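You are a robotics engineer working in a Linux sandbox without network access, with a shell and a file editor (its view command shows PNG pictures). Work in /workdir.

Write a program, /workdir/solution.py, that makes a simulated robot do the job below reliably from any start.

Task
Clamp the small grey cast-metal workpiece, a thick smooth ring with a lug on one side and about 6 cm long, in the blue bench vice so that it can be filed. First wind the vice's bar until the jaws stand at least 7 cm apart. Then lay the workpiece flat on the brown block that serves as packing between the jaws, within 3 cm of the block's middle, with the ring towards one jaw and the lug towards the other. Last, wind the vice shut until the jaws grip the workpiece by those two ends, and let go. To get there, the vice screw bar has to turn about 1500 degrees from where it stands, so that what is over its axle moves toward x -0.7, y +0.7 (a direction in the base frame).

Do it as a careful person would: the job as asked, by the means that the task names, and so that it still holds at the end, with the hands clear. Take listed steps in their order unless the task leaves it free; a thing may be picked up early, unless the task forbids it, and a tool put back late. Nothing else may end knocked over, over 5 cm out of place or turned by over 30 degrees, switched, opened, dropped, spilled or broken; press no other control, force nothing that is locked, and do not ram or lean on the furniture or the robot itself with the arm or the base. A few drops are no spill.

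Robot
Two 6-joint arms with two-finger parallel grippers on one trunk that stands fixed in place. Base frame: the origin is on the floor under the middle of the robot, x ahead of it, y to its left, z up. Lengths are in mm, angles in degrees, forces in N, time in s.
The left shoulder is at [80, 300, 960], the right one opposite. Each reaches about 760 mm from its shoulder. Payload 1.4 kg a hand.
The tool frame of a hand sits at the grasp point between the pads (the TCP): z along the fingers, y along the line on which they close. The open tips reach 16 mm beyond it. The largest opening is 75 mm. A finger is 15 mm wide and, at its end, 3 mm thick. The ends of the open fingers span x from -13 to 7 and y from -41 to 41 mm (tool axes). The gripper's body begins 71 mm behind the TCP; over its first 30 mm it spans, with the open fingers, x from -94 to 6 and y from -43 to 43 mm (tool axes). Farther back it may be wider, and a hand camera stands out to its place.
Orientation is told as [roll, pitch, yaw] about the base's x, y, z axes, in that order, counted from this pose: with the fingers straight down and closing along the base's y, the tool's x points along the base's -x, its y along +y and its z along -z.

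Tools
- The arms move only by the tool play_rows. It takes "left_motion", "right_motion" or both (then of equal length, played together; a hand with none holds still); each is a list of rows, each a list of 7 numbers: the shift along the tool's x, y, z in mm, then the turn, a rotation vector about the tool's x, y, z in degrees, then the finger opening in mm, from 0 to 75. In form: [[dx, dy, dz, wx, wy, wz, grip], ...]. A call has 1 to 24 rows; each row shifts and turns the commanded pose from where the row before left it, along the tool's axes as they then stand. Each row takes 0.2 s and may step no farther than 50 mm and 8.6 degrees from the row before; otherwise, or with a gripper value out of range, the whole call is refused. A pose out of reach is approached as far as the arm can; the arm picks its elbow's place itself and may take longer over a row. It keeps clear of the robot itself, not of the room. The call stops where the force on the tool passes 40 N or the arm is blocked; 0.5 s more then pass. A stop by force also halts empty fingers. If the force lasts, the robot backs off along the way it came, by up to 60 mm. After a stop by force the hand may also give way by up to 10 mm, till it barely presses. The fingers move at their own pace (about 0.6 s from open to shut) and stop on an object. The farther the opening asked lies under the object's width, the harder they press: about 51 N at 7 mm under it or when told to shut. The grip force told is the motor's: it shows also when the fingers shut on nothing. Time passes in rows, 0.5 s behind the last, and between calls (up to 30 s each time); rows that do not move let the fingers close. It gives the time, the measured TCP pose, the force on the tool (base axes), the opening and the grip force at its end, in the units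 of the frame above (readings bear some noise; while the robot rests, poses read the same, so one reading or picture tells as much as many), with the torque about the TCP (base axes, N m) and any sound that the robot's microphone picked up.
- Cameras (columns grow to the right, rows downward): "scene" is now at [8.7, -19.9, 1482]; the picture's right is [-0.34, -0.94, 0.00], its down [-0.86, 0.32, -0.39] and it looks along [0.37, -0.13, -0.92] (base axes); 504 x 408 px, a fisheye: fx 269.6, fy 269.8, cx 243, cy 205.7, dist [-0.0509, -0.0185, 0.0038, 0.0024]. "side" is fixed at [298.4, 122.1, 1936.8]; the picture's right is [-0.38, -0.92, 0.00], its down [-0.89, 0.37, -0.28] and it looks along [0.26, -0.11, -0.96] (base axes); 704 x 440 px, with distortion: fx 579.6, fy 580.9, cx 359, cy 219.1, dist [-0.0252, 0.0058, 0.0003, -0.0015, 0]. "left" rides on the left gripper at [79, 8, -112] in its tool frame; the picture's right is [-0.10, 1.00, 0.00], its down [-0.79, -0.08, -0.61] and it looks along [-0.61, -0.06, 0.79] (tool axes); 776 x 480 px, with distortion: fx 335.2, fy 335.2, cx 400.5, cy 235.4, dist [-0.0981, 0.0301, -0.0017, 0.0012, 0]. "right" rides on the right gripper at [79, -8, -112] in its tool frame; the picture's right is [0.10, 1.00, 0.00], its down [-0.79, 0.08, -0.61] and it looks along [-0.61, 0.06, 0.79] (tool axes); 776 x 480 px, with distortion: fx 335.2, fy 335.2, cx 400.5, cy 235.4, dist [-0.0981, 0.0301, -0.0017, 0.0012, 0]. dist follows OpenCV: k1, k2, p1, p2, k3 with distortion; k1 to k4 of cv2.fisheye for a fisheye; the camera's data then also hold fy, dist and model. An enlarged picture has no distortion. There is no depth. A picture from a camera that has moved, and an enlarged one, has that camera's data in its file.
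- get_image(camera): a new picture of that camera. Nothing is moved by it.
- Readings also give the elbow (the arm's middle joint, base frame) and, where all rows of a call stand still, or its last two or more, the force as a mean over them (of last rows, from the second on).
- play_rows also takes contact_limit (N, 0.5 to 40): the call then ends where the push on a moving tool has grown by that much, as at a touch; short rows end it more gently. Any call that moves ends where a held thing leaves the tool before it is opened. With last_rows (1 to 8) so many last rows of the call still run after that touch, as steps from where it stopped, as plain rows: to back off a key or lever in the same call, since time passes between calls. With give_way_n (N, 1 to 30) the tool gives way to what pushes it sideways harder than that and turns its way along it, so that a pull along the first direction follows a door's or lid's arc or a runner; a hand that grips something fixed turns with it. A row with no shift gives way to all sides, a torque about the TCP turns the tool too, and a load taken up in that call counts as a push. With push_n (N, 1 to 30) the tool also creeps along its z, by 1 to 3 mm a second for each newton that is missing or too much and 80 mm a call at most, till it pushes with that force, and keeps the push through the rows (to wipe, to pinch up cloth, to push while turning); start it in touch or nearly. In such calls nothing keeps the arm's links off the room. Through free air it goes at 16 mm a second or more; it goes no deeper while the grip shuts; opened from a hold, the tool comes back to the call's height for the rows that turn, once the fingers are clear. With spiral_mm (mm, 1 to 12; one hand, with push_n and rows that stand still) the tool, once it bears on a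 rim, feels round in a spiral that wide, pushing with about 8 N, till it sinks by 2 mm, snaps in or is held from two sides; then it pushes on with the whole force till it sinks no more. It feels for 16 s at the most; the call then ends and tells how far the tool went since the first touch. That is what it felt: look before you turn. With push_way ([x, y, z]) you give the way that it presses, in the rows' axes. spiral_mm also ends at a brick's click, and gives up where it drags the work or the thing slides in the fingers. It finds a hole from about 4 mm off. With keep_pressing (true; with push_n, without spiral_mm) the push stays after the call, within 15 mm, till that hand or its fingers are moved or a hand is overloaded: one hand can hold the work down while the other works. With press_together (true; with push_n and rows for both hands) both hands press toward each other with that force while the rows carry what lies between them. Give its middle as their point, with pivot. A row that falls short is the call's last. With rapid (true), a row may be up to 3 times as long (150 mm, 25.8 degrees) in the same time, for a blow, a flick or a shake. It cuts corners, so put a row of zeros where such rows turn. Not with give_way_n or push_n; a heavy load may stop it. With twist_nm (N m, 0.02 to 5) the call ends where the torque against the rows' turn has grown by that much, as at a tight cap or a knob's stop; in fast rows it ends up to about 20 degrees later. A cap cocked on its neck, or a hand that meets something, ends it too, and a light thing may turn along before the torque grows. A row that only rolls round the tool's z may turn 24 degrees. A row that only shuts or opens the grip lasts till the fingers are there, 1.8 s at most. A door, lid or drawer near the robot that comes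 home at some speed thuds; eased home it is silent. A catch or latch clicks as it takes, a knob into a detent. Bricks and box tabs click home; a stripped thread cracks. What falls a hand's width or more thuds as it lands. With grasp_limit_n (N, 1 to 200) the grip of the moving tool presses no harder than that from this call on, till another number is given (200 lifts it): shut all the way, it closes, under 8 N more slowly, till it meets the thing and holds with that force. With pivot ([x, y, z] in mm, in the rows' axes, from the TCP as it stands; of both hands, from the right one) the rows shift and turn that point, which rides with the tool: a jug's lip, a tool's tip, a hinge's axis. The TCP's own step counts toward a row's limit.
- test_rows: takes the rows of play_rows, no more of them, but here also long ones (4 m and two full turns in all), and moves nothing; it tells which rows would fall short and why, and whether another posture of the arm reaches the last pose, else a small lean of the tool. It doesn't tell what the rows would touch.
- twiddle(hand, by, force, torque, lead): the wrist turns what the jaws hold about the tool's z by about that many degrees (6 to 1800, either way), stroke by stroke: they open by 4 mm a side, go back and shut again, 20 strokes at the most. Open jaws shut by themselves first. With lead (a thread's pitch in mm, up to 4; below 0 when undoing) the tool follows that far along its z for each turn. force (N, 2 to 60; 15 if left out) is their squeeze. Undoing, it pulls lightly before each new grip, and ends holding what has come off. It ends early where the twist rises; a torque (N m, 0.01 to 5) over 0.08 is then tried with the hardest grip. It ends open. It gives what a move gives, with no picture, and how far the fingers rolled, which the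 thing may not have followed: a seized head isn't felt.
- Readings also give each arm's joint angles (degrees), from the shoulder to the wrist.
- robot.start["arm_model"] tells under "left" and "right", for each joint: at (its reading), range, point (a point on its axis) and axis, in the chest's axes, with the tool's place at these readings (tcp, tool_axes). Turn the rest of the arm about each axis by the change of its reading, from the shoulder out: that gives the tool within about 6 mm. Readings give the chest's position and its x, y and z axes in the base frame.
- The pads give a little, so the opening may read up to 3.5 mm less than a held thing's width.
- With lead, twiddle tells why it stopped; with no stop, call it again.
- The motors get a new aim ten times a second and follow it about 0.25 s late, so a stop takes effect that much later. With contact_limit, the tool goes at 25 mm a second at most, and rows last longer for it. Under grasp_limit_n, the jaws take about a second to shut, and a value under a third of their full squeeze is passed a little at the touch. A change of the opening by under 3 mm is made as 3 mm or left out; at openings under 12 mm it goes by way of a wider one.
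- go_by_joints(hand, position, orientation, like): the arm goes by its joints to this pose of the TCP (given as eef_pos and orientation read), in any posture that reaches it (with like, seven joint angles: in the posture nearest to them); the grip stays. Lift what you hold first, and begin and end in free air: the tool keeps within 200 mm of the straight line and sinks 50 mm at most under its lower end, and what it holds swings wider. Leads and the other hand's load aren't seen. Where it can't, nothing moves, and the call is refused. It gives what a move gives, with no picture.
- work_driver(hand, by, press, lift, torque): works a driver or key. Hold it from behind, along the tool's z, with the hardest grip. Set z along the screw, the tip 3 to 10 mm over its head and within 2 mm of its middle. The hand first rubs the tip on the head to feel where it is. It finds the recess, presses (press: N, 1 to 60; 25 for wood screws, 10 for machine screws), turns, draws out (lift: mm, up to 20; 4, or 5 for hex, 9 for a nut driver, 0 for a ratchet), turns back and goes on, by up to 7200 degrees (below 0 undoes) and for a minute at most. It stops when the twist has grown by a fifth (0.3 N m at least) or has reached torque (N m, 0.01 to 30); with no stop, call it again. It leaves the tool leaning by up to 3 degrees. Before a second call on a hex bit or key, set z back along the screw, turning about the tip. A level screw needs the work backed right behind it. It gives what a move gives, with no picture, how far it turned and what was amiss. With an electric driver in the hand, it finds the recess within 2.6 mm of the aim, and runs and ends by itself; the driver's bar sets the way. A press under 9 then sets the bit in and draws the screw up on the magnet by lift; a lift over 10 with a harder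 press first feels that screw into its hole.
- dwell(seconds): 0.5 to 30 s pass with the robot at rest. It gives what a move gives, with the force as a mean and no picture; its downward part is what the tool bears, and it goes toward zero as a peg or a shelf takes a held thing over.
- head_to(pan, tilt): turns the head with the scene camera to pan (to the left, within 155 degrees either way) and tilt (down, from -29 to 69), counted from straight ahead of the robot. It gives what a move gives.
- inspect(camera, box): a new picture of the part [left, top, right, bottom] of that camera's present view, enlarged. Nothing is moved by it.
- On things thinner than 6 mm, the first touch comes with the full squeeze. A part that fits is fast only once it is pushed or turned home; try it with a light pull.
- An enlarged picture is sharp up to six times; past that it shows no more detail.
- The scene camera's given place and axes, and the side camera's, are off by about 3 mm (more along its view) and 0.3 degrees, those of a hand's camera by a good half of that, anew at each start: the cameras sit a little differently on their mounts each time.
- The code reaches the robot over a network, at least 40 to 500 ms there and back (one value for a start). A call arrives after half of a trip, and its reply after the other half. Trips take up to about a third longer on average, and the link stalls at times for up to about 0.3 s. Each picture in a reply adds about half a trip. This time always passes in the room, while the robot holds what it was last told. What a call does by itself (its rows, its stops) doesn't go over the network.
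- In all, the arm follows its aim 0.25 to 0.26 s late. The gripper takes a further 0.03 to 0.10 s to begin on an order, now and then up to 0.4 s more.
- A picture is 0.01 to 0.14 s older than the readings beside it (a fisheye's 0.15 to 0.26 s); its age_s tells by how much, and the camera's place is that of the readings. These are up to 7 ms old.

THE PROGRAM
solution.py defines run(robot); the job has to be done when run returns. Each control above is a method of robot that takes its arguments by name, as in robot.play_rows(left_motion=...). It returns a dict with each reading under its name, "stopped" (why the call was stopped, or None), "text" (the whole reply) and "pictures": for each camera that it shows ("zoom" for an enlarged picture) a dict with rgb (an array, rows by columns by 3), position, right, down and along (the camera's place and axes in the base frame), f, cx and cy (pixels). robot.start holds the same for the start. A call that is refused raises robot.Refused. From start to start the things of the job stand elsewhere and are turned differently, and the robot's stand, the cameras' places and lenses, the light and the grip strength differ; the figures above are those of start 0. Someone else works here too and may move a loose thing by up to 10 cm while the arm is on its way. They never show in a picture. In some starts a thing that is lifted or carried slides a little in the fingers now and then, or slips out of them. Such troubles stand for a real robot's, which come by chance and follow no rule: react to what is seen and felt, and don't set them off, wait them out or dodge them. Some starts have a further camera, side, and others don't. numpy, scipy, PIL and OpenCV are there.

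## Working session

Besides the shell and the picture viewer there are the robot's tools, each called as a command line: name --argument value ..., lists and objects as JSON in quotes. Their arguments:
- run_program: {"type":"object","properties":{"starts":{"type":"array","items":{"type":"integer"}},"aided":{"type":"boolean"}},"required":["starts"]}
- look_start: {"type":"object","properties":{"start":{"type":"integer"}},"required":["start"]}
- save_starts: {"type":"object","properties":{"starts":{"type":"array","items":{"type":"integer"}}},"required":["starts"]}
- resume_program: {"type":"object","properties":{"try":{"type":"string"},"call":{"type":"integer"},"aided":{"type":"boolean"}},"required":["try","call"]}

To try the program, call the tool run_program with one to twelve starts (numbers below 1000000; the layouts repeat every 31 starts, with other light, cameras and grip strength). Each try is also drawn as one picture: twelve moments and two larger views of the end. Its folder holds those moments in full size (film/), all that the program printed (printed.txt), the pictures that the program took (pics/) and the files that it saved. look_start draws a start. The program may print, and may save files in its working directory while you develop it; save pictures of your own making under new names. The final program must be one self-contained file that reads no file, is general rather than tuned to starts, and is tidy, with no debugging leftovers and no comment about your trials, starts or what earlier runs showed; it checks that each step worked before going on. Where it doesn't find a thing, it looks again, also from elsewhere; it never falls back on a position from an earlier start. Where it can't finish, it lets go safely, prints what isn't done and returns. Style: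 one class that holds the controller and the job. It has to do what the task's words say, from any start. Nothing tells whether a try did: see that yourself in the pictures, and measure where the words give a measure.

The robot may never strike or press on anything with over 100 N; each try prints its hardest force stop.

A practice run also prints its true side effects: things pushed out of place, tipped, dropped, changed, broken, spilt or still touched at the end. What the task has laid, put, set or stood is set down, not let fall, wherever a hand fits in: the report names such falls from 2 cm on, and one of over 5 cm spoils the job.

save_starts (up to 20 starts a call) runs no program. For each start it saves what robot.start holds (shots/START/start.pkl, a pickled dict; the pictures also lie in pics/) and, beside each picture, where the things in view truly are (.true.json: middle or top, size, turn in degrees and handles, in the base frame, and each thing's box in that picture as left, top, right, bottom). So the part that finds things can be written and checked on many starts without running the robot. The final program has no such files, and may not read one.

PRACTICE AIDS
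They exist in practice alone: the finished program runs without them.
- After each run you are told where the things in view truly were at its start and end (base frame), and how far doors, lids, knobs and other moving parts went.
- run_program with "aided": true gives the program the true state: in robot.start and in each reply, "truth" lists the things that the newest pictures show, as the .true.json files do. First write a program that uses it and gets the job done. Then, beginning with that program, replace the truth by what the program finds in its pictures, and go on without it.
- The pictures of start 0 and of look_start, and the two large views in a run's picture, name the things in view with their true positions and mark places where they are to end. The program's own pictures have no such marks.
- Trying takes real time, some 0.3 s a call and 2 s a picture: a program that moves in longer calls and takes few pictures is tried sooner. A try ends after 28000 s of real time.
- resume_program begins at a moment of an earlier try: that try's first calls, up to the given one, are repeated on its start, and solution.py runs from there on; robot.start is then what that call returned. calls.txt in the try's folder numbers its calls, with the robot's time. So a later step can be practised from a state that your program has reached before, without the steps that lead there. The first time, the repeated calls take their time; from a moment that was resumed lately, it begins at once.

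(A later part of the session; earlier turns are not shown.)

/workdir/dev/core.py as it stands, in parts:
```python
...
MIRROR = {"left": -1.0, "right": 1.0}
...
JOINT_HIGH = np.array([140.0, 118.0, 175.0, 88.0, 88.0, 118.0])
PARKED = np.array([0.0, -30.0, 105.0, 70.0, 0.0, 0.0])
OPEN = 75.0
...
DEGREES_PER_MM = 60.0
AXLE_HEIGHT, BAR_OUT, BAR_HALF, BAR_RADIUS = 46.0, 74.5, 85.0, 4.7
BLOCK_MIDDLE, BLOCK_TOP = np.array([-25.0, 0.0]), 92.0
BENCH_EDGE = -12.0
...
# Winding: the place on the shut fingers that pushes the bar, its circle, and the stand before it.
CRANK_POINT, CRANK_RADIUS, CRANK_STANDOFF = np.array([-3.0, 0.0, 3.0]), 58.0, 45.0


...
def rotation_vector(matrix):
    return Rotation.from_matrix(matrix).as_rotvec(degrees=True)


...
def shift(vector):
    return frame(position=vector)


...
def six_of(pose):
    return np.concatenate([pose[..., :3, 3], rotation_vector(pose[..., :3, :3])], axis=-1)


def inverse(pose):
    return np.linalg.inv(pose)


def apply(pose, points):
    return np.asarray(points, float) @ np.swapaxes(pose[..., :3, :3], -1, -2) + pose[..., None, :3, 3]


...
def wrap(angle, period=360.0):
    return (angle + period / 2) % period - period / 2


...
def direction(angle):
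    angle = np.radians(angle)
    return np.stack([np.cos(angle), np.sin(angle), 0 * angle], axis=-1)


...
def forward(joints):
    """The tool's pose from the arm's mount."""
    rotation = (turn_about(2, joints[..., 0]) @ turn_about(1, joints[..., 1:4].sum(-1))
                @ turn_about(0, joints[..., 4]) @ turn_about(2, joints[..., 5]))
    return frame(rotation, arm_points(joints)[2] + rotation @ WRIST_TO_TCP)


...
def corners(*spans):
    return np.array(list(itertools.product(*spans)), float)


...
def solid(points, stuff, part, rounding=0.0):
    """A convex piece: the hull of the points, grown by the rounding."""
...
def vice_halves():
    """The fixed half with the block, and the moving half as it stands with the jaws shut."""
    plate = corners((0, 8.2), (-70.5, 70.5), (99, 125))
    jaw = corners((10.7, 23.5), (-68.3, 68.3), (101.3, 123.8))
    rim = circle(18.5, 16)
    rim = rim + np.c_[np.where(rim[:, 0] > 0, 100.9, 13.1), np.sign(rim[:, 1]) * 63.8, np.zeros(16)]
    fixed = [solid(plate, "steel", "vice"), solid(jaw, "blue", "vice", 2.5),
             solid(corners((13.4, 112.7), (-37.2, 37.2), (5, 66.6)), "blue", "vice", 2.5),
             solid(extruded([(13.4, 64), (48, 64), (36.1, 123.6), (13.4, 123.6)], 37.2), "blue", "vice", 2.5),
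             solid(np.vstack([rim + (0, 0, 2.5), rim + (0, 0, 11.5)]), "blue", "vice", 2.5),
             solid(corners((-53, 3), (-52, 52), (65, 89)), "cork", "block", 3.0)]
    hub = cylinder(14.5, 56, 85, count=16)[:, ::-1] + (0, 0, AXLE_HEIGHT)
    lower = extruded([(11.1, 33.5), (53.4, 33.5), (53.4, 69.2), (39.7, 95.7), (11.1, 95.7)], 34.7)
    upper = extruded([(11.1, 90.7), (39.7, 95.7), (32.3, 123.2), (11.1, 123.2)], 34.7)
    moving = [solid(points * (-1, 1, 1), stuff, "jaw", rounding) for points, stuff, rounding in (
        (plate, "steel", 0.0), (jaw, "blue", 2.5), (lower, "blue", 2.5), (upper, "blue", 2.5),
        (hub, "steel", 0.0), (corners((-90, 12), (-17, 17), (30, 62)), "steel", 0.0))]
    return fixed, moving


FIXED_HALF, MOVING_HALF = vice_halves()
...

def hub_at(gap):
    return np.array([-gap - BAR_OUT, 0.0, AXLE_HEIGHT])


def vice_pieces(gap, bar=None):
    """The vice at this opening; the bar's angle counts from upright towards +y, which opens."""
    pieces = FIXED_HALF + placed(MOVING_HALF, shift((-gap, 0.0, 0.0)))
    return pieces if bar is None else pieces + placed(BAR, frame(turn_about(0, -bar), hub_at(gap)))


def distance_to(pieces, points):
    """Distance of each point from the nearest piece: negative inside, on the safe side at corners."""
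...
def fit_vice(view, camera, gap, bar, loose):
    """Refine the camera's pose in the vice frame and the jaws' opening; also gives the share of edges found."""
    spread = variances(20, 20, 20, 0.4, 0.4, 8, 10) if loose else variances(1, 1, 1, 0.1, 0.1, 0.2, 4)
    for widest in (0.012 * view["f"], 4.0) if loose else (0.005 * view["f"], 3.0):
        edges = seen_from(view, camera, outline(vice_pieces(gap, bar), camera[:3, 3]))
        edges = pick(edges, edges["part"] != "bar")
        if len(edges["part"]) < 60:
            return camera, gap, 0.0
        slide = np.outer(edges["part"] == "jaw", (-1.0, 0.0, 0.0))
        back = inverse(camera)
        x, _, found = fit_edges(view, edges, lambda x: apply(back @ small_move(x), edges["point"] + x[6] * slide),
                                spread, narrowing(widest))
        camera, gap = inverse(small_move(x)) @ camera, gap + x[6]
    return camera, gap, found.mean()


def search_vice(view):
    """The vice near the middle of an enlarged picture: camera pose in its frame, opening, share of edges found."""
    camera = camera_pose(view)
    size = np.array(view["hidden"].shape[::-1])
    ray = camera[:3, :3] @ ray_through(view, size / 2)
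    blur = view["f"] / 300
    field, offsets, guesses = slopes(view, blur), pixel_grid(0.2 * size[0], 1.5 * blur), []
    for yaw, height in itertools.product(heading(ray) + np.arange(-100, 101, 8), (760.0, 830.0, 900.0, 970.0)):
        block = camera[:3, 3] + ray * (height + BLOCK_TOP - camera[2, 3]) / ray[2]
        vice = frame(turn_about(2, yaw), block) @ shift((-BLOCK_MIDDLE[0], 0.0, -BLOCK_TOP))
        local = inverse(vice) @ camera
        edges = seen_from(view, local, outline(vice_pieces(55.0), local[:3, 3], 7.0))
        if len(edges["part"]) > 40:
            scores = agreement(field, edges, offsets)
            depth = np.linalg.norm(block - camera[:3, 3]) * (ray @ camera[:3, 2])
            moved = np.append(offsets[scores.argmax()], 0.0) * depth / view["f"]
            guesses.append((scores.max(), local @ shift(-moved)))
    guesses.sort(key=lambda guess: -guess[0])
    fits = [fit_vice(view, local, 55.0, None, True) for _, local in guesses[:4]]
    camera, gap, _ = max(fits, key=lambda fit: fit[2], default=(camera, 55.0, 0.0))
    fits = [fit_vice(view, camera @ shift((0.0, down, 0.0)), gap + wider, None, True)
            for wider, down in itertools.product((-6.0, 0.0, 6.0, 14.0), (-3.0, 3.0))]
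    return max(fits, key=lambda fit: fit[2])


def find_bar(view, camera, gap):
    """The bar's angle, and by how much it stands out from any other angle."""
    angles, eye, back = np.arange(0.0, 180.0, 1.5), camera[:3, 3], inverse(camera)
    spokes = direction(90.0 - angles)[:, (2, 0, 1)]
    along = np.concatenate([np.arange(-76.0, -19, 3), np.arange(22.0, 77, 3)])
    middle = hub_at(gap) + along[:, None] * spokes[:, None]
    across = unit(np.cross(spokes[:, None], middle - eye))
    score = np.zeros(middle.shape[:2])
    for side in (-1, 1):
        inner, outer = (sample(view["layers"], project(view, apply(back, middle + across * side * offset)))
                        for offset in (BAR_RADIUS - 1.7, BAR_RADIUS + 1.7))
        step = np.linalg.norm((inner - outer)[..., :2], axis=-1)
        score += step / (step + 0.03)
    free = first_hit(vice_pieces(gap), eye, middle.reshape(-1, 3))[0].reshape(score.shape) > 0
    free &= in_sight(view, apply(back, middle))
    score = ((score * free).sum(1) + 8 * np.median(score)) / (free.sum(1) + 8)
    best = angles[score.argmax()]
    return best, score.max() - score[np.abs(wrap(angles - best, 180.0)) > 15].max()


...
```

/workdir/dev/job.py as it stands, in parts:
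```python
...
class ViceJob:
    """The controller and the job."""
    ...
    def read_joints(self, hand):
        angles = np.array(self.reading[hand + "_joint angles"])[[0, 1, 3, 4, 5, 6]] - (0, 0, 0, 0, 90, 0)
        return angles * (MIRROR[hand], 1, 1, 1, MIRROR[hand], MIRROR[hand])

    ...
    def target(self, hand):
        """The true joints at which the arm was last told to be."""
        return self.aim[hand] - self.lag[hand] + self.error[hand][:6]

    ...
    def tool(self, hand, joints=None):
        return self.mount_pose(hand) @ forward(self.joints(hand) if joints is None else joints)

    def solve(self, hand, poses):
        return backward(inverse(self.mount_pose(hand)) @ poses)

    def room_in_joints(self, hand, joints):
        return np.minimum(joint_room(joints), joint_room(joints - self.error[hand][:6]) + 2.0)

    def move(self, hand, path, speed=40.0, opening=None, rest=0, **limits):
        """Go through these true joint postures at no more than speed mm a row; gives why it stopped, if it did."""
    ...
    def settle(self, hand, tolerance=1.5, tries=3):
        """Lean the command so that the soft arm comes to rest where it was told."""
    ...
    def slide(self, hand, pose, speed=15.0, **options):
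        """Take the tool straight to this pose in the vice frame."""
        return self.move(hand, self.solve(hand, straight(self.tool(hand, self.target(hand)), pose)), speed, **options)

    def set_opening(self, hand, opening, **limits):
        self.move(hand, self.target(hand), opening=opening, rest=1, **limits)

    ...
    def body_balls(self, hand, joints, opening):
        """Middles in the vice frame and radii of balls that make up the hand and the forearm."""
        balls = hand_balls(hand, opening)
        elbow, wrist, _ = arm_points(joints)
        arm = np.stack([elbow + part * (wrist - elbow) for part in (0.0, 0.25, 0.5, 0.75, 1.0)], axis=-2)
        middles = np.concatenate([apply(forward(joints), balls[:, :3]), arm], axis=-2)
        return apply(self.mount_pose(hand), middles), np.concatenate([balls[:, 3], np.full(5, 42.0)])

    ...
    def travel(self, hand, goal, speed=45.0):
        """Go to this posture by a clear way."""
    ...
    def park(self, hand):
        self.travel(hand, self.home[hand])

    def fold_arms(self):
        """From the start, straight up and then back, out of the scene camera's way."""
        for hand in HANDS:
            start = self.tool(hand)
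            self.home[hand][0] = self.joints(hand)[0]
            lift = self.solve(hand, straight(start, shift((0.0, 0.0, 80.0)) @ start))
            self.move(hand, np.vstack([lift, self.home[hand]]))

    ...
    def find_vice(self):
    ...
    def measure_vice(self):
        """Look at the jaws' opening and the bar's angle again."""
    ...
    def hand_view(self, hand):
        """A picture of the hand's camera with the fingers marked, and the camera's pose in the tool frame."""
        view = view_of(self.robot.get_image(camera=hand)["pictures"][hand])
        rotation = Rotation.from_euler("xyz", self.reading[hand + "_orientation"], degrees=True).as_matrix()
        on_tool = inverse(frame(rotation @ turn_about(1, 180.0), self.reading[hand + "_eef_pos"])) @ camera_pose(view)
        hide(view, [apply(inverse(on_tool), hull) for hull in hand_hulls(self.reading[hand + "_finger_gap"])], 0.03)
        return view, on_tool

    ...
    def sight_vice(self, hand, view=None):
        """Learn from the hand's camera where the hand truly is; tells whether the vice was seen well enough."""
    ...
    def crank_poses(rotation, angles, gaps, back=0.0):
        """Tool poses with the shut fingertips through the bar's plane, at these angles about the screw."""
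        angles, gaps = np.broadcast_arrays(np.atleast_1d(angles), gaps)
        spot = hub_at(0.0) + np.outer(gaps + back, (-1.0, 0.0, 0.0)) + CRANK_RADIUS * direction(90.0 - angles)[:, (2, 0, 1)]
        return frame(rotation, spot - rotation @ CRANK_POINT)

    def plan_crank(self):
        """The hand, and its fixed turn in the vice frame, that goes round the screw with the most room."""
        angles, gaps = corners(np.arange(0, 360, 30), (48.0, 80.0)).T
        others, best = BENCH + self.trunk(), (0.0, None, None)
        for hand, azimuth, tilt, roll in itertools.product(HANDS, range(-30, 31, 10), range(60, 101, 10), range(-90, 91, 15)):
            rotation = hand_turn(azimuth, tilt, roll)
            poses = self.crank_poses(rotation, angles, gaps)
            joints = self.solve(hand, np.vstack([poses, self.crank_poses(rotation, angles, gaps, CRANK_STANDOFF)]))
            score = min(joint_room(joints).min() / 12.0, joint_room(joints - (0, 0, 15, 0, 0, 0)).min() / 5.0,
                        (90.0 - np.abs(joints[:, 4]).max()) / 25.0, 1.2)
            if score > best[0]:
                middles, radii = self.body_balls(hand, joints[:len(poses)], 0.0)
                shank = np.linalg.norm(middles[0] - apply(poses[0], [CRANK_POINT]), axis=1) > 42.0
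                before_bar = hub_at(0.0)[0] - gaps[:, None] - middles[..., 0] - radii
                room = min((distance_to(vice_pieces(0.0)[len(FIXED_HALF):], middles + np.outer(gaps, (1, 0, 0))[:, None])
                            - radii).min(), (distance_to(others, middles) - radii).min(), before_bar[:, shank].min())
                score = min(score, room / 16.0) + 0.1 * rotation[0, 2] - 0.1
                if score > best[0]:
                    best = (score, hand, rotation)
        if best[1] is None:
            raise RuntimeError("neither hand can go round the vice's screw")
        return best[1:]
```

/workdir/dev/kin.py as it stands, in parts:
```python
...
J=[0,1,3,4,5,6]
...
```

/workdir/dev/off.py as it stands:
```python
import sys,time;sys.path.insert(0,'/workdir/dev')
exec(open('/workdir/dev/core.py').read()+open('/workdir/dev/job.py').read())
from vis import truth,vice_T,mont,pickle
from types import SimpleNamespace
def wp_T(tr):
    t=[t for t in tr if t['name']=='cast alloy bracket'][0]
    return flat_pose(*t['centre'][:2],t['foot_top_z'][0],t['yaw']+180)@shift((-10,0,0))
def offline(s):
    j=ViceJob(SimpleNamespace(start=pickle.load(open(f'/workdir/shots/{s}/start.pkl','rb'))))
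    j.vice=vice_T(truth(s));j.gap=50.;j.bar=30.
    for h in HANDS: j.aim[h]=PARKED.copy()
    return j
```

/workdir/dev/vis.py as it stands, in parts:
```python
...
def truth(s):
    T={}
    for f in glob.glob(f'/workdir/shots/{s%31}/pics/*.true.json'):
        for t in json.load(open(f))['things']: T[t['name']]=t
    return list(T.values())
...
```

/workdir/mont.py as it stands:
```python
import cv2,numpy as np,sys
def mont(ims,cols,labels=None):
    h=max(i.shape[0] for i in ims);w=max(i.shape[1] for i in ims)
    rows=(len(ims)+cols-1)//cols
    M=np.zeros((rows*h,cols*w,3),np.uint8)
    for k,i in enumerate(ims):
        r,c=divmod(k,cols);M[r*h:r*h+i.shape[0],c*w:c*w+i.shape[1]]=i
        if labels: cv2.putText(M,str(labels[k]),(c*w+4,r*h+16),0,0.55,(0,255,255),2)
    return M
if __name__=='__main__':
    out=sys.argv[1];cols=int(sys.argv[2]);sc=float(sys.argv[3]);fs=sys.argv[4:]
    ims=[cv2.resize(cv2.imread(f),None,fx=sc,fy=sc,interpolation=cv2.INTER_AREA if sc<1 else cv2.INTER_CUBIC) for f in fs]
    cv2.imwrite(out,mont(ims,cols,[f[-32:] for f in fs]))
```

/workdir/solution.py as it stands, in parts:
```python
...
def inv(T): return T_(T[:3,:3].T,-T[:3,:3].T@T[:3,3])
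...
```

View /workdir/start0/pics/000_scene.png

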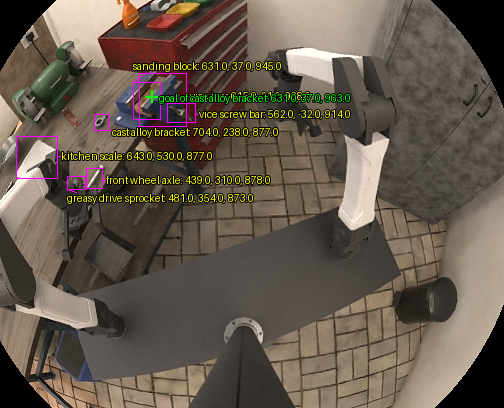

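```bash
cd /workdir && cat >> dev/job.py <<'EOF'

    def reach_for_bar(self):
        """Put the shut fingertips through the bar's plane, midway between its two arms."""
        hand, rotation = self.crank
        self.finger = wrap(self.bar + 90.0, 180.0)
        self.bar = self.finger + 90.0
        self.set_opening(hand, 0.0)
        for back, angle in ((CRANK_STANDOFF, 0.0), (CRANK_STANDOFF, self.finger)):
            stand = self.crank_poses(rotation, angle, self.gap, back)[0]
            self.travel(hand, self.solve(hand, stand))
            self.settle(hand)
            self.sight_vice(hand)
        self.slide(hand, stand)
        self.settle(hand)
        return self.slide(hand, self.crank_poses(rotation, self.finger, self.gap)[0])

    def push_bar(self, by, speed, **limits):
        """Take the fingertips round the screw by this angle, and the bar with them; gives why it stopped, if it did."""
        hand, rotation = self.crank
        angles = self.finger + np.linspace(0.0, by, int(abs(by) / 5) + 2)
        bars = np.clip(self.bar, angles + CRANK_LEAD, angles + 180.0 - CRANK_LEAD)
        gaps = self.gap + (bars - self.bar) / DEGREES_PER_MM
        stopped = self.move(hand, self.solve(hand, self.crank_poses(rotation, angles, gaps)), speed, **limits)
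        self.finger, self.bar, self.gap = angles[-1], bars[-1], gaps[-1]
        return stopped

    def leave_bar(self):
        hand, rotation = self.crank
        self.push_bar(self.bar - 90.0 - self.finger, 12.0)
        self.slide(hand, self.crank_poses(rotation, self.finger, self.gap, CRANK_STANDOFF)[0])
        self.park(hand)
EOF
sed -i 's/^CRANK_POINT, CRANK_RADIUS, CRANK_STANDOFF = .*/&\nCRANK_LEAD = 12.0/' dev/core.py
cat > dev/hook.py <<'EOF'


# ---- development only
import pickle, time, traceback
np.set_printoptions(precision=1, suppress=True, linewidth=200)


class Spy:
    def __init__(self, robot):
        self.robot, self.start, self.Refused = robot, robot.start, robot.Refused
        self.log, self.truth, self.job, self.n = [], {}, None, 0
        self.note(robot.start)

    def note(self, reply):
        for thing in reply.get("truth") or []:
            self.truth[thing["name"]] = thing

    def __getattr__(self, name):
        def call(**kwargs):
            reply = getattr(self.robot, name)(**kwargs)
            self.n += 1
            self.note(reply)
            state = {k: pickle.loads(pickle.dumps(v)) for k, v in vars(self.job).items() if k not in ("robot", "scene", "reading")} if self.job else {}
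            if self.job:
                state["reading"] = {k: v for k, v in self.job.reading.items() if k != "pictures"}
            self.log.append(dict(n=self.n, name=name, kwargs=kwargs, reply=reply, state=state))
            if reply.get("stopped"):
                print(f"  #{self.n} STOP", reply["stopped"])
            return reply
        return call

    def save(self):
        pickle.dump(self.log, open("log.pkl", "wb"))


def traced(name, show):
    plain = getattr(ViceJob, name)
    def method(self, *args, **kwargs):
        began = time.process_time()
        result = plain(self, *args, **kwargs)
        print(f"#{self.robot.n} t={self.reading.get('time_s', 0):.0f} cpu={time.process_time() - began:.1f} {name}:", show(self, result, *args))
        return result
    setattr(ViceJob, name, method)


def true_now(job):
    return [job.robot.truth.get(name, {}).get("now") for name in ("vice screw bar", "vice jaw")]


plain_fit_hand_camera = fit_hand_camera
def fit_hand_camera(view, camera, spread, pieces):
    result = plain_fit_hand_camera(view, camera, spread, pieces)
    tcp = np.array([[-8.0, 67.0, 137.0]])
    print("   hand fit: found %.2f" % result[2], "cam miss", six_of(inverse(camera) @ result[0]), "tcp miss", (apply(result[0], tcp) - apply(camera, tcp))[0],
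          "sigma", np.sqrt(np.diag(np.linalg.inv(result[1] + 1e-6 * np.eye(6)))))
    return result


traced("find_vice", lambda j, r: (six_of(j.vice), round(j.gap, 1), j.bar))
traced("measure_vice", lambda j, r: (round(j.gap, 1), j.bar, true_now(j)))
traced("sight_vice", lambda j, r, hand, *a: (hand, r, j.error[hand]))
traced("plan_crank", lambda j, r: (r[0], r[1][:, 2].round(2) * 10, r[1][:, 0].round(2) * 10))
EOF
cat > dev/build.sh <<'EOF'
#!/bin/bash
# build.sh            -> final file;  build.sh dev/expX.py -> with hook and that experiment's run()
cd /workdir
if [ -z "$1" ]; then cat dev/core.py dev/job.py > solution.py; else cat dev/core.py dev/job.py dev/hook.py "$1" > solution.py; fi
python3 -c "import ast;ast.parse(open('/workdir/solution.py').read())" && wc -l solution.py
EOF
chmod +x dev/build.sh
cat > dev/exp1.py <<'EOF'


def run(robot):
    spy = Spy(robot)
    j = spy.job = ViceJob(spy)
    try:
        j.fold_arms(); j.find_vice()
        j.crank = j.plan_crank(); hand = j.crank[0]
        j.reach_for_bar()
        j.hand_view(hand)
        for k in range(17):
            s = j.push_bar(90 if k < 6 else 0, 15.0) if k < 6 else None
            if k < 6:
                miss = j.tool(hand)[:3, 3] - j.tool(hand, j.target(hand))[:3, 3]
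                print(k, round(j.finger), round(j.bar), round(j.gap, 1), true_now(j), "miss", miss, "F", j.reading[hand + "_ft_force"], j.reading[hand + "_torque"], s)
                j.hand_view(hand); print("    ", true_now(j))
        s = j.push_bar((75 - j.gap) * 60, 20.0)
        j.hand_view(hand)
        print(round(j.finger), round(j.bar), round(j.gap, 1), true_now(j), s)
        j.leave_bar()
        print("believed", round(j.gap, 1), j.bar % 180)
        j.measure_vice()
    except Exception:
        traceback.print_exc(file=__import__("sys").stdout)
    spy.save()
EOF
dev/build.sh dev/exp1.py
```

```text
1080 solution.py
```

run_program --starts '[1]' --aided true

```text
start 1: the program ran to its end; ended at 66 s after 40 calls; force stops 0; side effects: none; picture: runs/006_start1/film.png
truly, at the start (base frame, mm): vice screw bar middle [425.0, -70.0, 914.0], turned to 3000.0 degrees (shut 0.0, open 200.0); cast alloy bracket middle [577.0, 62.0, 877.0], turned 106.0 degrees; sanding block middle [522.0, -70.0, 945.0], turned -90.0 degrees; front wheel axle middle [580.0, 259.0, 878.0], turned 0.0 degrees; axle nut middle [580.0, 167.0, 878.0], turned 0.0 degrees; greasy drive sprocket middle [640.0, 260.0, 873.0], turned -90.0 degrees; vice jaw middle [500.0, -70.0, 938.0], slid to 50.0 (shut 0.0, open 80.0); kitchen scale tare button middle [794.0, 215.0, 887.0], slid to -0.0 (shut 0.0, open 2.0); red sorting tray middle [770.0, -470.0, 978.0], turned -90.0 degrees
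truly, at the end (base frame, mm): vice screw bar middle [412.0, -70.0, 914.0], turned to 3793.9 degrees (shut 0.0, open 200.0); cast alloy bracket middle [577.0, 62.0, 877.0], turned 106.0 degrees; sanding block middle [509.0, -70.0, 945.0], turned -90.0 degrees; vice jaw middle [486.0, -70.0, 938.0], slid to 63.2 (shut 0.0, open 80.0); front wheel axle middle [580.0, 259.0, 878.0], turned 0.0 degrees; axle nut middle [580.0, 167.0, 878.0], turned 0.0 degrees; greasy drive sprocket middle [640.0, 260.0, 873.0], turned -90.0 degrees
truly, parts that move: vice screw bar turns from 0 (shut) to 200 (open) degrees: 3000 at the start, 3000 to 3793.9 on the way, 3793.9 at the end; vice jaw slides from 0 (shut) to 80 (open) mm: 50 at the start, 50 to 63.2 on the way, 63.2 at the end; kitchen scale tare button slides from 0 (shut) to 2 (open) mm: -0 at the start, -0 to -0 on the way, -0 at the end
#8 t=10 cpu=1.8 find_vice: (array([547.1, -69.3, 870.2,   0. ,   0. ,   0. ]), np.float64(51.0), np.float64(30.0))
#8 t=10 cpu=0.4 plan_crank: ('left', array([ 8.5, -4.9, -1.7]), array([ 5. ,  8.7, -0. ]))
   hand fit: found 0.77 cam miss [ 3.3 -6.1  1.  -2.2 -2.9  2.6] tcp miss [-0.1  3.8 -6.1] sigma [2.3 3.8 1.9 1.1 0.7 0.6]
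#13 t=19 cpu=0.1 sight_vice: ('left', np.True_, array([ 0.2,  0.1,  0.3,  0.7,  1.7,  3.3,  1.2,  1.3, -0.3]))
   hand fit: found 0.99 cam miss [-6.6 -0.7  0.7  0.7  2.3 -0.6] tcp miss [ 2.6 -0.6 -0.8] sigma [3.6 6.7 4.8 2.5 0.9 1.5]
#17 t=23 cpu=0.1 sight_vice: ('left', np.True_, array([ 0.5,  0.3,  0.5, -0.2,  2.1,  2.6,  1.2,  2.9, -0.3]))
0 30 42 51.2 [3002.2, 50.0] miss [ -3.1 -13.    0.3] F [3.4, -8.7, -2.6] [0.1, 0.09, 0.03] None
     [3002.4, 50.0]
1 120 132 52.7 [3071.8, 51.2] miss [-1.6 -8.5 28.9] F [-5.0, 3.9, 5.9] [-0.14, -0.07, 0.01] None
     [3073.9, 51.2]
2 210 222 54.2 [3187.9, 53.1] miss [ 1.4 13.1  3.6] F [-6.5, 8.0, 3.7] [-0.09, -0.12, 0.04] None
     [3188.9, 53.1]
3 300 312 55.7 [3242.6, 54.0] miss [ -1.3   2.7 -37.4] F [3.0, -6.0, -7.6] [-0.01, -0.03, -0.03] None
     [3243.2, 54.1]
4 390 402 57.2 [3297.0, 54.9] miss [ 0.7 -5.4 -4.7] F [2.7, -3.9, -2.8] [0.05, 0.08, -0.08] None
     [3297.0, 54.9]
5 480 492 58.7 [3297.0, 54.9] miss [ 0.   0.3 -1.8] F [-0.7, 2.8, 3.0] [0.06, 0.1, -0.05] None
     [3297.0, 54.9]
1459 1471 75.0 [3793.9, 63.2] None
believed 75.0 30.501182443757216
#40 t=65 cpu=0.1 measure_vice: (np.float64(64.4), np.float64(103.5), [3793.9, 63.2])
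```

View /workdir/runs/006_start1/film.png

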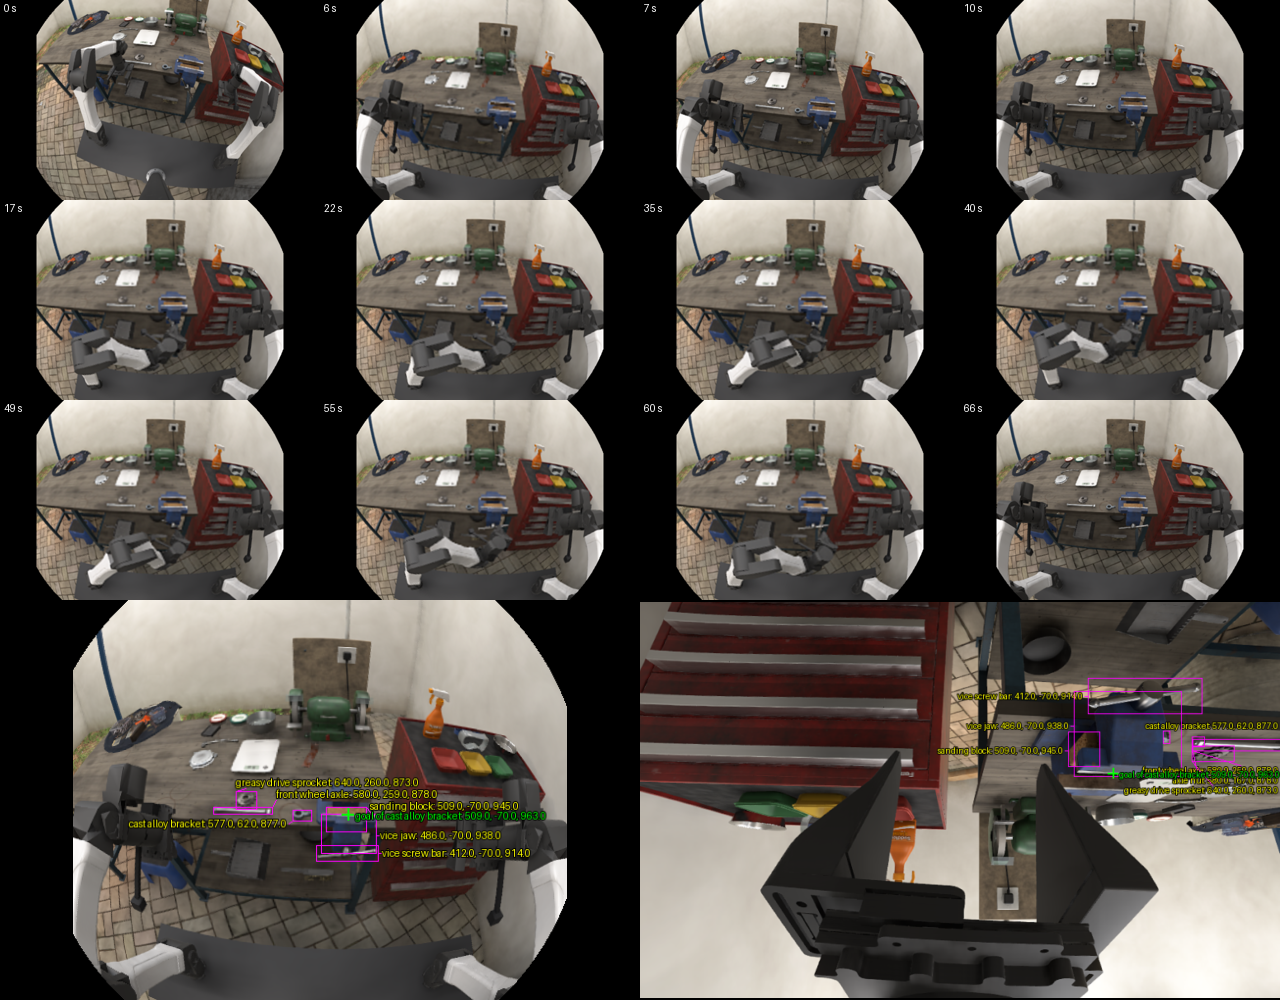

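```bash
cd /workdir && ls runs/006_start1 runs/006_start1/pics && python3 - <<'EOF'
import pickle,numpy as np
np.set_printoptions(precision=1,suppress=True,linewidth=200)
L=pickle.load(open('runs/006_start1/log.pkl','rb'))
for e in L:
    r=e['reply']
    if e['name']=='play_rows' and e['n']>16:
        print(e['n'],len(e['kwargs'].get('left_motion',[])),r['time_s'],r['left_eef_pos'],r['left_joint angles'],r['left_ft_force'],r['left_finger_gap'])
print(L[20]['reply']['text'])
EOF
```

```text
runs/006_start1:
calls.txt
film
film.png
log.pkl
pics
printed.txt
solution.py

runs/006_start1/pics:
000_left.json
000_left.png
000_right.json
000_right.png
000_scene.json
000_scene.png
000_side.json
000_side.png
005_scene.json
005_scene.png
006_zoom.json
006_zoom.png
008_scene.json
008_scene.png
009_zoom.json
009_zoom.png
015_left.json
015_left.png
020_left.json
020_left.png
023_left.json
023_left.png
026_left.json
026_left.png
028_left.json
028_left.png
031_left.json
031_left.png
033_left.json
033_left.png
036_left.json
036_left.png
038_left.json
038_left.png
044_left.json
044_left.png
049_zoom.json
049_zoom.png
18 1 24.8 [373.2, -116.8, 950.5] [68.6, 33.1, 0.0, 118.5, -49.9, 129.7, -79.3] [-2.6, 5.8, 1.6] 0.0
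19 4 26.6 [416.3, -118.1, 953.6] [63.3, 35.9, 0.0, 113.3, -48.8, 124.7, -80.5] [-2.6, 2.8, 1.4] 0.0
21 7 29.3 [415.1, -50.5, 970.8] [57.9, 23.1, 0.0, 130.0, -53.2, 117.3, -81.9] [3.4, -8.7, -2.6] 0.0
23 7 32.0 [416.1, -25.1, 919.1] [56.1, 36.1, 0.0, 136.5, -78.6, 116.9, -83.4] [-5.0, 3.9, 5.9] 0.0
25 7 34.8 [416.2, -83.4, 873.5] [62.0, 47.6, 0.0, 119.2, -66.1, 127.1, -81.5] [-6.5, 8.0, 3.7] 0.0
27 7 37.5 [411.7, -114.5, 912.6] [63.3, 38.7, 0.0, 113.9, -45.2, 123.8, -80.0] [3.0, -6.0, -7.6] 0.0
29 7 40.3 [413.5, -42.3, 965.2] [57.9, 22.5, 0.0, 131.2, -52.5, 118.3, -81.6] [2.7, -3.9, -2.8] 0.0
31 7 43.0 [411.8, -16.8, 889.2] [56.1, 37.0, 0.0, 137.5, -73.6, 117.5, -82.0] [-0.7, 2.8, 3.0] 0.0
33 24 49.1 [404.2, -98.0, 876.6] [64.3, 46.6, 0.0, 117.4, -61.3, 128.6, -80.7] [-2.1, 5.4, -0.2] 0.0
34 24 54.8 [388.8, -92.9, 952.4] [64.6, 28.0, 0.0, 122.5, -45.2, 123.9, -79.8] [-0.2, -2.8, -1.7] 0.0
35 2 56.0 [395.1, -51.6, 968.7] [61.5, 22.0, 0.0, 130.7, -50.9, 123.0, -80.9] [1.6, -5.3, -1.5] 0.0
37 7 58.7 [394.8, -115.9, 950.2] [65.8, 34.1, 0.0, 116.3, -48.5, 126.8, -80.4] [-0.7, 3.2, 2.1] 0.0
38 4 60.3 [350.7, -118.1, 942.6] [71.7, 32.9, 0.0, 120.2, -49.3, 132.6, -78.8] [1.7, -4.0, -2.7] 0.0
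39 19 65.0 [272.2, 304.2, 1088.3] [0.2, -30.0, 0.0, 105.0, 69.8, 92.3, 2.1] [0.1, -1.5, -2.6] 0.0
time_s: 29.3
left_eef_pos: [415.1, -50.5, 970.8]
left_orientation: [81.2, -3.5, -119.8]
left_ft_force: [3.4, -8.7, -2.6]
left_torque: [0.1, 0.09, 0.03]
left_finger_gap: 0.0
left_finger_force: 44.6
left_joint angles: [57.9, 23.1, 0.0, 130.0, -53.2, 117.3, -81.9]
left_elbow: [126.1, 195.0, 1203.0]
right_eef_pos: [270.5, -300.3, 1088.0]
right_orientation: [-0.2, -34.7, -0.2]
right_ft_force: [-0.2, 0.6, 1.2]
right_torque: [0.01, 0.04, 0.01]
right_finger_gap: 75.0
right_finger_force: 0.1
right_joint angles: [0.2, -29.7, 0.0, 104.7, 70.3, 90.4, 0.3]
right_elbow: [-50.9, -299.7, 1189.1]
left joints allow a turn about the tool's z of: [30.0, -200.0]
chest position: [-0.0, -0.1, 960.0]
chest axes: [[1.0, 0.0, 0.0], [0.0, 1.0, 0.0001], [0.0, -0.0001, 1.0]]
head pan, tilt: [3.0, 46.3]
```

```bash
cd /workdir && python3 mont.py v/m.png 3 0.6 runs/006_start1/pics/0{15,20,23,26,28,31,33,36,38}_left.png
```

```text
(no output)
```

View /workdir/v/m.png

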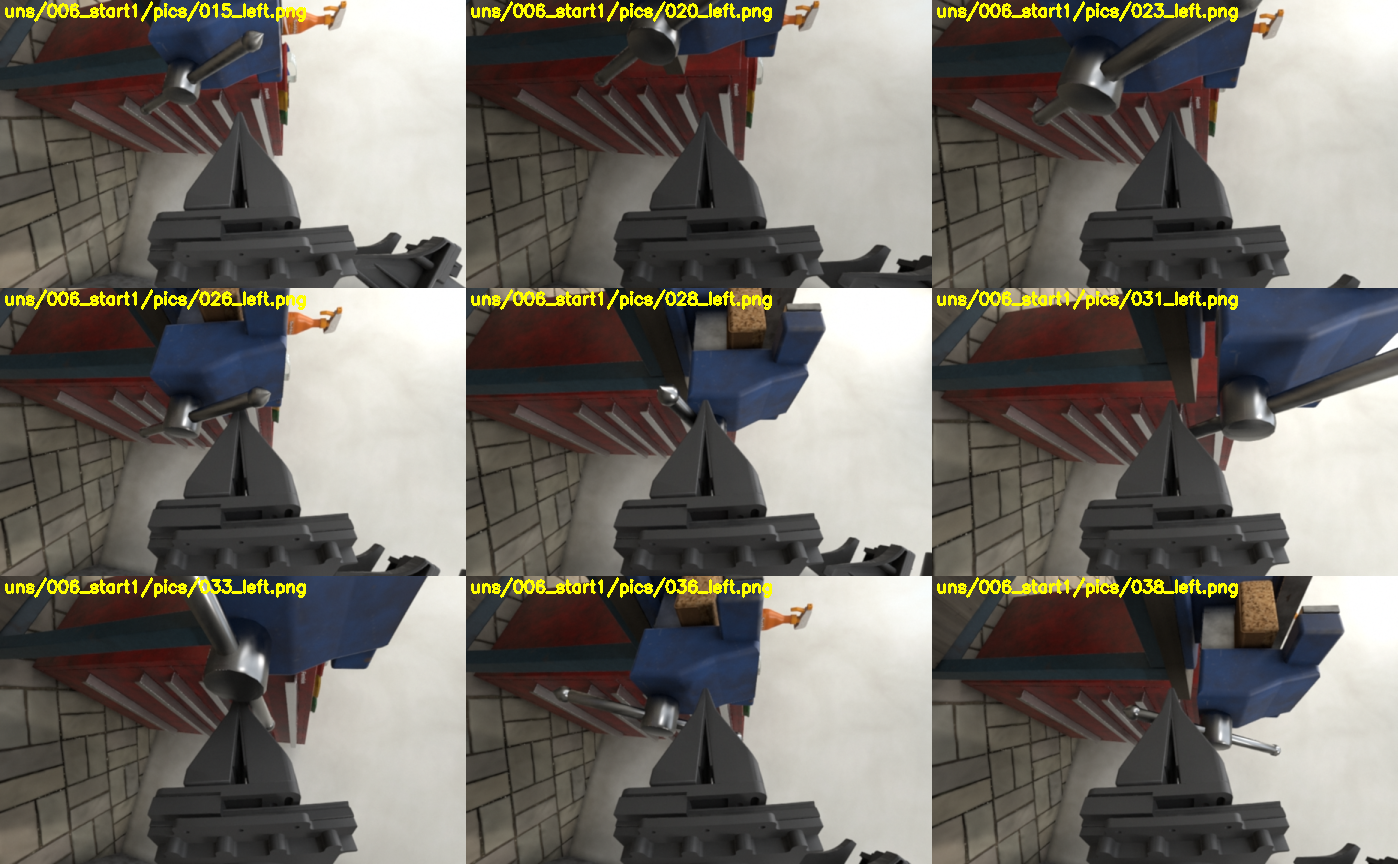

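```bash
cd /workdir && cat > dev/t_k.py <<'EOF'
from off import *
np.set_printoptions(precision=2,suppress=True,linewidth=200)
L=pickle.load(open(sys.argv[1],'rb'));hand=sys.argv[2]
def jac(q):
    T=forward(q);J=[]
    for k in range(6):
        d=np.zeros(6);d[k]=.01;U=forward(q+d)
        J.append(np.r_[(U[:3,3]-T[:3,3])/1000,np.radians(rotation_vector(U[:3,:3]@T[:3,:3].T))]/np.radians(.01))
    return np.array(J).T
D=[];Q=[]
for e,nx in zip(L,L[1:]):
    if e['name']=='play_rows' and hand+'_motion' in e['kwargs'] and not e['reply']['stopped']:
        r=e['reply'];q=(np.array(r[hand+'_joint angles'])[[0,1,3,4,5,6]]-(0,0,0,0,90,0))*(MIRROR[hand],1,1,1,MIRROR[hand],MIRROR[hand])
        tau=jac(q).T@np.r_[r[hand+'_ft_force'],r[hand+'_torque']]
        d=q-nx['state']['aim'][hand];print(e['n'],d,tau);D.append(d);Q.append(tau)
D=np.array(D);Q=np.array(Q)
for k in range(6):
    p=np.polyfit(np.radians(D[:,k]),Q[:,k],1);print(k,p,np.std(Q[:,k]-np.polyval(p,np.radians(D[:,k]))))
EOF
OMP_NUM_THREADS=1 python3 dev/t_k.py runs/006_start1/log.pkl left
```

```text
1 [-0.2  0.1 -0.5  0.4 -0.3 -0. ] [ 0.01 -0.3  -0.18  0.17 -0.02  0.02]
9 [-0.1  0.1 -0.3  0.3 -0.  -0.1] [ 0.1  -0.12 -0.25 -0.03 -0.08  0.  ]
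10 [-0.14 -0.85  0.8   0.04 -0.02 -0.32] [ 0.49 -1.44  0.06 -0.31 -0.64  0.09]
11 [-0.15 -0.54  0.73  0.07 -0.03 -0.08] [ 0.78 -0.55  0.41 -0.06 -0.57 -0.02]
12 [-0.18 -0.52  0.61  0.1   0.05 -0.04] [-0.01  0.05  0.57  0.13 -0.2  -0.  ]
14 [ 0.14 -0.88  0.52  0.32  0.38  0.22] [ 1.45 -1.13  0.63 -0.16 -0.99  0.09]
15 [ 0.15 -0.49  0.43  0.28  0.38  0.39] [ 0.63 -1.3   0.34 -0.14 -0.77  0.26]
16 [ 0.09 -0.41  0.35  0.3   0.35  0.57] [ 0.91 -0.7   0.11 -0.12 -0.45  0.11]
18 [ 0.14 -0.49  0.26 -0.01  0.26 -0.03] [ 0.76 -0.72  0.92  0.   -0.9   0.  ]
19 [-0.23 -0.66  0.29 -0.35 -0.29 -0.29] [-0.09 -0.79  0.21 -0.2  -0.38 -0.02]
21 [-0.74  0.56 -0.81 -0.3   1.32 -0.23] [-1.87  1.44 -1.06  0.27  1.29 -0.04]
23 [-0.72 -1.67  0.18 -4.81 -0.03  0.89] [-0.23 -2.55 -0.35 -1.23 -0.49  0.16]
25 [ 0.07 -0.83  1.15 -0.61 -3.66  0.48] [ 0.4  -1.05  1.47 -0.38 -1.28  0.07]
27 [ 0.34  2.48  0.28  3.45  1.17 -0.65] [-0.9   3.52  0.89  0.9   1.14 -0.25]
29 [ 0.08  0.49 -0.44  0.61  1.13 -0.35] [-0.53  1.39 -0.04  0.42  0.67 -0.08]
31 [ 0.12 -0.46  0.33  0.66  0.2  -0.33] [ 0.71 -1.02  0.03 -0.36 -0.44  0.13]
33 [ 0.31 -0.08  1.08  0.38 -2.68  0.29] [ 1.09  0.53  1.54  0.25 -0.89 -0.07]
34 [-0.49  1.3   0.21  2.54  1.54 -0.73] [-1.02  0.87  0.09  0.24  0.57 -0.13]
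35 [-0.14  0.97 -0.65  0.58 -0.26 -0.29] [-1.18  0.84 -0.64  0.15  0.81  0.01]
37 [ 0.21 -0.69  0.27  0.8   0.5   0.35] [ 0.73 -0.88  0.13 -0.09 -0.51  0.18]
38 [ 0.26  0.75 -0.32  0.84  0.49  0.4 ] [-0.52  1.3  -0.04  0.34  0.73  0.02]
39 [-0.04  0.27  0.46 -0.41 -0.19  0.46] [-0.35  0.45  0.77  0.18  0.2   0.01]
0 [84.65  0.14] 0.6916031833867992
1 [78.33 -0.  ] 0.4361778358307343
2 [54.94  0.04] 0.3504653321662635
3 [13.13 -0.06] 0.2214306276652033
4 [21.29 -0.15] 0.5707390831355573
5 [9.78 0.02] 0.08255504935385462
```

```bash
cd /workdir && python3 - <<'EOF'
import re
p='dev/core.py';s=open(p).read()
s=s.replace('''PARKED = np''','''STIFFNESS = np.array([80.0, 80.0, 80.0, 10.0, 10.0, 10.0])  # N m per radian
PARKED = np''')
s=s.replace('''BLOCK_MIDDLE, BLOCK_TOP = np.array([-25.0, 0.0]), 92.0''','''BLOCK_FROM_JAW, BLOCK_TOP = 25.0, 92.0''')
s=s.replace('''CRANK_POINT, CRANK_RADIUS, CRANK_STANDOFF = np.array([-3.0, 0.0, 3.0]), 58.0, 45.0
CRANK_LEAD = 12.0''','''CRANK_POINT, CRANK_RADIUS, CRANK_STANDOFF = np.array([-5.0, 0.0, -6.0]), 63.0, 50.0
CRANK_LEAD = 17.0
FINGER_AXIS = np.array([0.39, 0.0, 0.92])''')
s=s.replace('''"""The fixed half with the block, and the moving half as it stands with the jaws shut."""''','''"""The fixed half, and the moving half with the block that rides on it, as they stand with the jaws shut."""''')
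s=s.replace('''"blue", "vice", 2.5),
             solid(corners((-53, 3), (-52, 52), (65, 89)), "cork", "block", 3.0)]''','''"blue", "vice", 2.5)]''')
s=s.replace('''(hub, "steel", 0.0), (corners((-90, 12), (-17, 17), (30, 62)), "steel", 0.0))]
    return fixed, moving''','''(hub, "steel", 0.0), (corners((-90, 12), (-17, 17), (30, 62)), "steel", 0.0))]
    block = corners(BLOCK_FROM_JAW + np.array([-28, 28]), (-52, 52), (65, BLOCK_TOP - 3))
    return fixed, moving + [solid(block, "cork", "block", 3.0)]''')
s=s.replace('''slide = np.outer(edges["part"] == "jaw", (-1.0, 0.0, 0.0))''','''slide = np.outer(edges["part"] != "vice", (-1.0, 0.0, 0.0))''')
s=s.replace('''shift((-BLOCK_MIDDLE[0], 0.0, -BLOCK_TOP))''','''shift((55.0 - BLOCK_FROM_JAW, 0.0, -BLOCK_TOP))''')
s=s.replace('''def hub_at(gap):''','''def spoke(angle):
    """The direction of the bar at this angle, which counts from upright towards +y, the way that opens."""
    return direction(90.0 - angle)[..., (2, 0, 1)]


def hub_at(gap):''')
s=s.replace('''    """The vice at this opening; the bar's angle counts from upright towards +y, which opens."""
''','')
s=s.replace('''spokes = direction(90.0 - angles)[:, (2, 0, 1)]''','''spokes = spoke(angles)''')
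open(p,'w').write(s)

p='dev/job.py';s=open(p).read()
s=s.replace('CRANK_RADIUS * direction(90.0 - angles)[:, (2, 0, 1)]','CRANK_RADIUS * spoke(angles)')
s=s.replace('''    def room_in_joints(''','''    def softness(self, hand, joints):
        """The degrees that each joint gives for each newton of push along each of the vice's axes."""
        nudged = self.tool(hand, joints[..., None, :] + np.degrees(1e-4) * np.eye(6))[..., :3, 3]
        levers = (nudged - self.tool(hand, joints)[..., None, :3, 3]) / 1e-4 / 1000.0
        return np.degrees(levers / STIFFNESS[:, None])

    def push(self, hand):
        """The force that the tool exerts, as the joints' giving tells it."""
        giving = self.aim[hand] - self.read_joints(hand)
        return np.linalg.lstsq(self.softness(hand, self.joints(hand)), giving, rcond=None)[0]

    def room_in_joints(''')
s=s.replace('''score = min(score, room / 16.0) + 0.1 * rotation[0, 2] - 0.1''','''score = min(score, room / 10.0) + (rotation[0] @ FINGER_AXIS - 1.0)''')
s=s[:s.index('    def push_bar(')]
s+='''    def bar_and_gap(self, finger):
        """Where the bar and the jaw stand once the fingertips have come round to this angle."""
        bar = np.clip(self.bar, finger + CRANK_LEAD, finger + 180.0 - CRANK_LEAD)
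        return bar, self.gap + (bar - self.bar) / DEGREES_PER_MM

    def push_bar(self, by, twist):
        """Take the fingertips round the screw, leaning on the bar with this twist (N m); gives the twist felt."""
        hand, rotation = self.crank
        angles = self.finger + np.linspace(0.0, by, int(abs(by) / 5) + 2)[1:]
        joints = self.solve(hand, self.crank_poses(rotation, angles, self.bar_and_gap(angles)[1]))
        force = 1000.0 * twist / CRANK_RADIUS * spoke(angles + 90.0)
        self.lag[hand] = np.zeros(6)
        self.move(hand, joints + np.einsum("njk,nk->nj", self.softness(hand, joints), force), 22.0)
        spot = apply(self.tool(hand), [CRANK_POINT])[0] - hub_at(self.gap)
        self.finger = angles[-1] + wrap(np.degrees(np.arctan2(spot[1], spot[2])) - angles[-1])
        self.bar, self.gap = self.bar_and_gap(self.finger)
        return np.cross(self.push(hand), spot)[0] / 1000.0

    def leave_bar(self):
        hand, rotation = self.crank
        self.push_bar(0.0, 0.0)
        self.push_bar(0.5 * (self.bar - 90.0 - self.finger), 0.0)
        self.slide(hand, self.crank_poses(rotation, self.finger, self.gap, CRANK_STANDOFF)[0])
        self.park(hand)
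'''
open(p,'w').write(s)
EOF
cat >> dev/hook.py <<'EOF'


def crank_line(j, r, by, twist):
    hand = j.crank[0]
    spot = apply(j.tool(hand), [CRANK_POINT])[0] - hub_at(j.gap)
    return "by %.0f ff %.2f felt %.2f finger %.0f bar %.0f gap %.1f R %.0f x %.1f" % (by, twist, r, j.finger, j.bar, j.gap, np.hypot(*spot[1:]), spot[0]), true_now(j), j.push(hand)


traced("push_bar", crank_line)
EOF
cat > dev/exp1.py <<'EOF'


def run(robot):
    spy = Spy(robot)
    j = spy.job = ViceJob(spy)
    try:
        j.fold_arms(); j.find_vice()
        j.crank = j.plan_crank(); hand = j.crank[0]
        j.reach_for_bar()
        tw = j.push_bar(70, 0)
        tw = j.push_bar(40, 0.1)
        while j.gap < 74:
            tw += 0.5 * (j.push_bar(100, tw) - tw)
        j.leave_bar()
        print("believed", round(j.gap, 1), j.bar % 180)
        j.measure_vice()
    except Exception:
        traceback.print_exc(file=__import__("sys").stdout)
    spy.save()
EOF
dev/build.sh dev/exp1.py; cat > dev/t_crank.py <<'EOF'
from off import *
np.set_printoptions(precision=2,suppress=True,linewidth=200)
for s in [0,1,2,3,4,5,6,12,13,15,16,17,23,27]:
    j=offline(s);h,R=j.plan_crank()
    a,g=corners(np.arange(0,360,30),(48.,80.)).T
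    q=j.solve(h,j.crank_poses(R,a,g));m,r=j.body_balls(h,q,0.)
    room=(distance_to(vice_pieces(0.0)[len(FIXED_HALF):], m + np.outer(g, (1, 0, 0))[:, None])- r).min()
    print(s,h,R[:,2],R[:,0],'taper %.0f'%np.degrees(np.arccos(R[0]@FINGER_AXIS)),'room %.1f'%room,q.min(0).round(),q.max(0).round())
EOF
OMP_NUM_THREADS=1 python3 dev/t_crank.py
```

```text
1109 solution.py
0 right [ 0.93  0.34 -0.17] [ 0.34 -0.94 -0.  ] taper 10 room 6.4 [  10.   26.  104.  -68.  -54. -104.] [ 28.  53. 128. -38. -37. -98.]
1 left [ 0.97 -0.17 -0.17] [ 0.17  0.98 -0.  ] taper 16 room 7.3 [-69.  27.  93. -63. -58.  74.] [-58.  55. 131. -33. -47.  79.]
2 left [ 0.85 -0.15 -0.5 ] [ 0.17  0.98 -0.  ] taper 32 room 7.0 [-56.  -7. 134. -53.  -1.  90.] [-30.  25. 152. -13.  22. 103.]
3 left [ 0.97 -0.17 -0.17] [ 0.17  0.98 -0.  ] taper 16 room 7.3 [-71.  34.  75. -54. -59.  73.] [-61.  62. 119. -24. -50.  78.]
4 left [ 0.97 -0.17 -0.17] [ 0.17  0.98 -0.  ] taper 16 room 7.3 [-64.  31.  85. -61. -52.  77.] [-52.  59. 124. -32. -41.  81.]
5 left [ 0.97 -0.17 -0.17] [ 0.17  0.98 -0.  ] taper 16 room 7.3 [-59.  36.  75. -58. -48.  79.] [-46.  63. 116. -28. -36.  83.]
6 left [ 0.97 -0.17 -0.17] [ 0.17  0.98 -0.  ] taper 16 room 7.3 [-66.  38.  66. -53. -55.  76.] [-56.  67. 112. -22. -45.  80.]
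12 left [ 0.98 -0.17  0.  ] [ 0.17  0.98 -0.  ] taper 13 room 7.8 [-73.  48.  52. -71. -63.  90.] [-64.  79. 106. -38. -54.  90.]
13 right [ 0.97 -0.17 -0.17] [ 0.17  0.98 -0.  ] taper 16 room 7.3 [ 52.  39.  83. -57.  17.  93.] [ 68.  63. 105. -33.  32.  96.]
15 right [ 0.97 -0.17 -0.17] [ 0.17  0.98 -0.  ] taper 16 room 7.3 [ 46.  29. 105. -68.  11.  92.] [ 64.  55. 121. -42.  28.  95.]
16 left [ 0.94 -0.34  0.  ] [ 0.34  0.94 -0.  ] taper 4 room 7.2 [-67.  47.  57. -72. -47.  90.] [-57.  77. 107. -40. -37.  90.]
17 right [ 0.97 -0.17 -0.17] [ 0.17  0.98 -0.  ] taper 16 room 7.3 [  1.  34.  86. -63. -34.  83.] [ 16.  60. 118. -35. -19.  87.]
23 left [ 0.97 -0.17 -0.17] [ 0.17  0.98 -0.  ] taper 16 room 7.3 [-61.  25. 100. -70. -50.  78.] [-47.  54. 135. -39. -36.  83.]
27 left [ 0.98 -0.17  0.  ] [ 0.17  0.98 -0.  ] taper 13 room 7.8 [-62.  48.  53. -70. -52.  90.] [-51.  79. 104. -39. -41.  90.]
```

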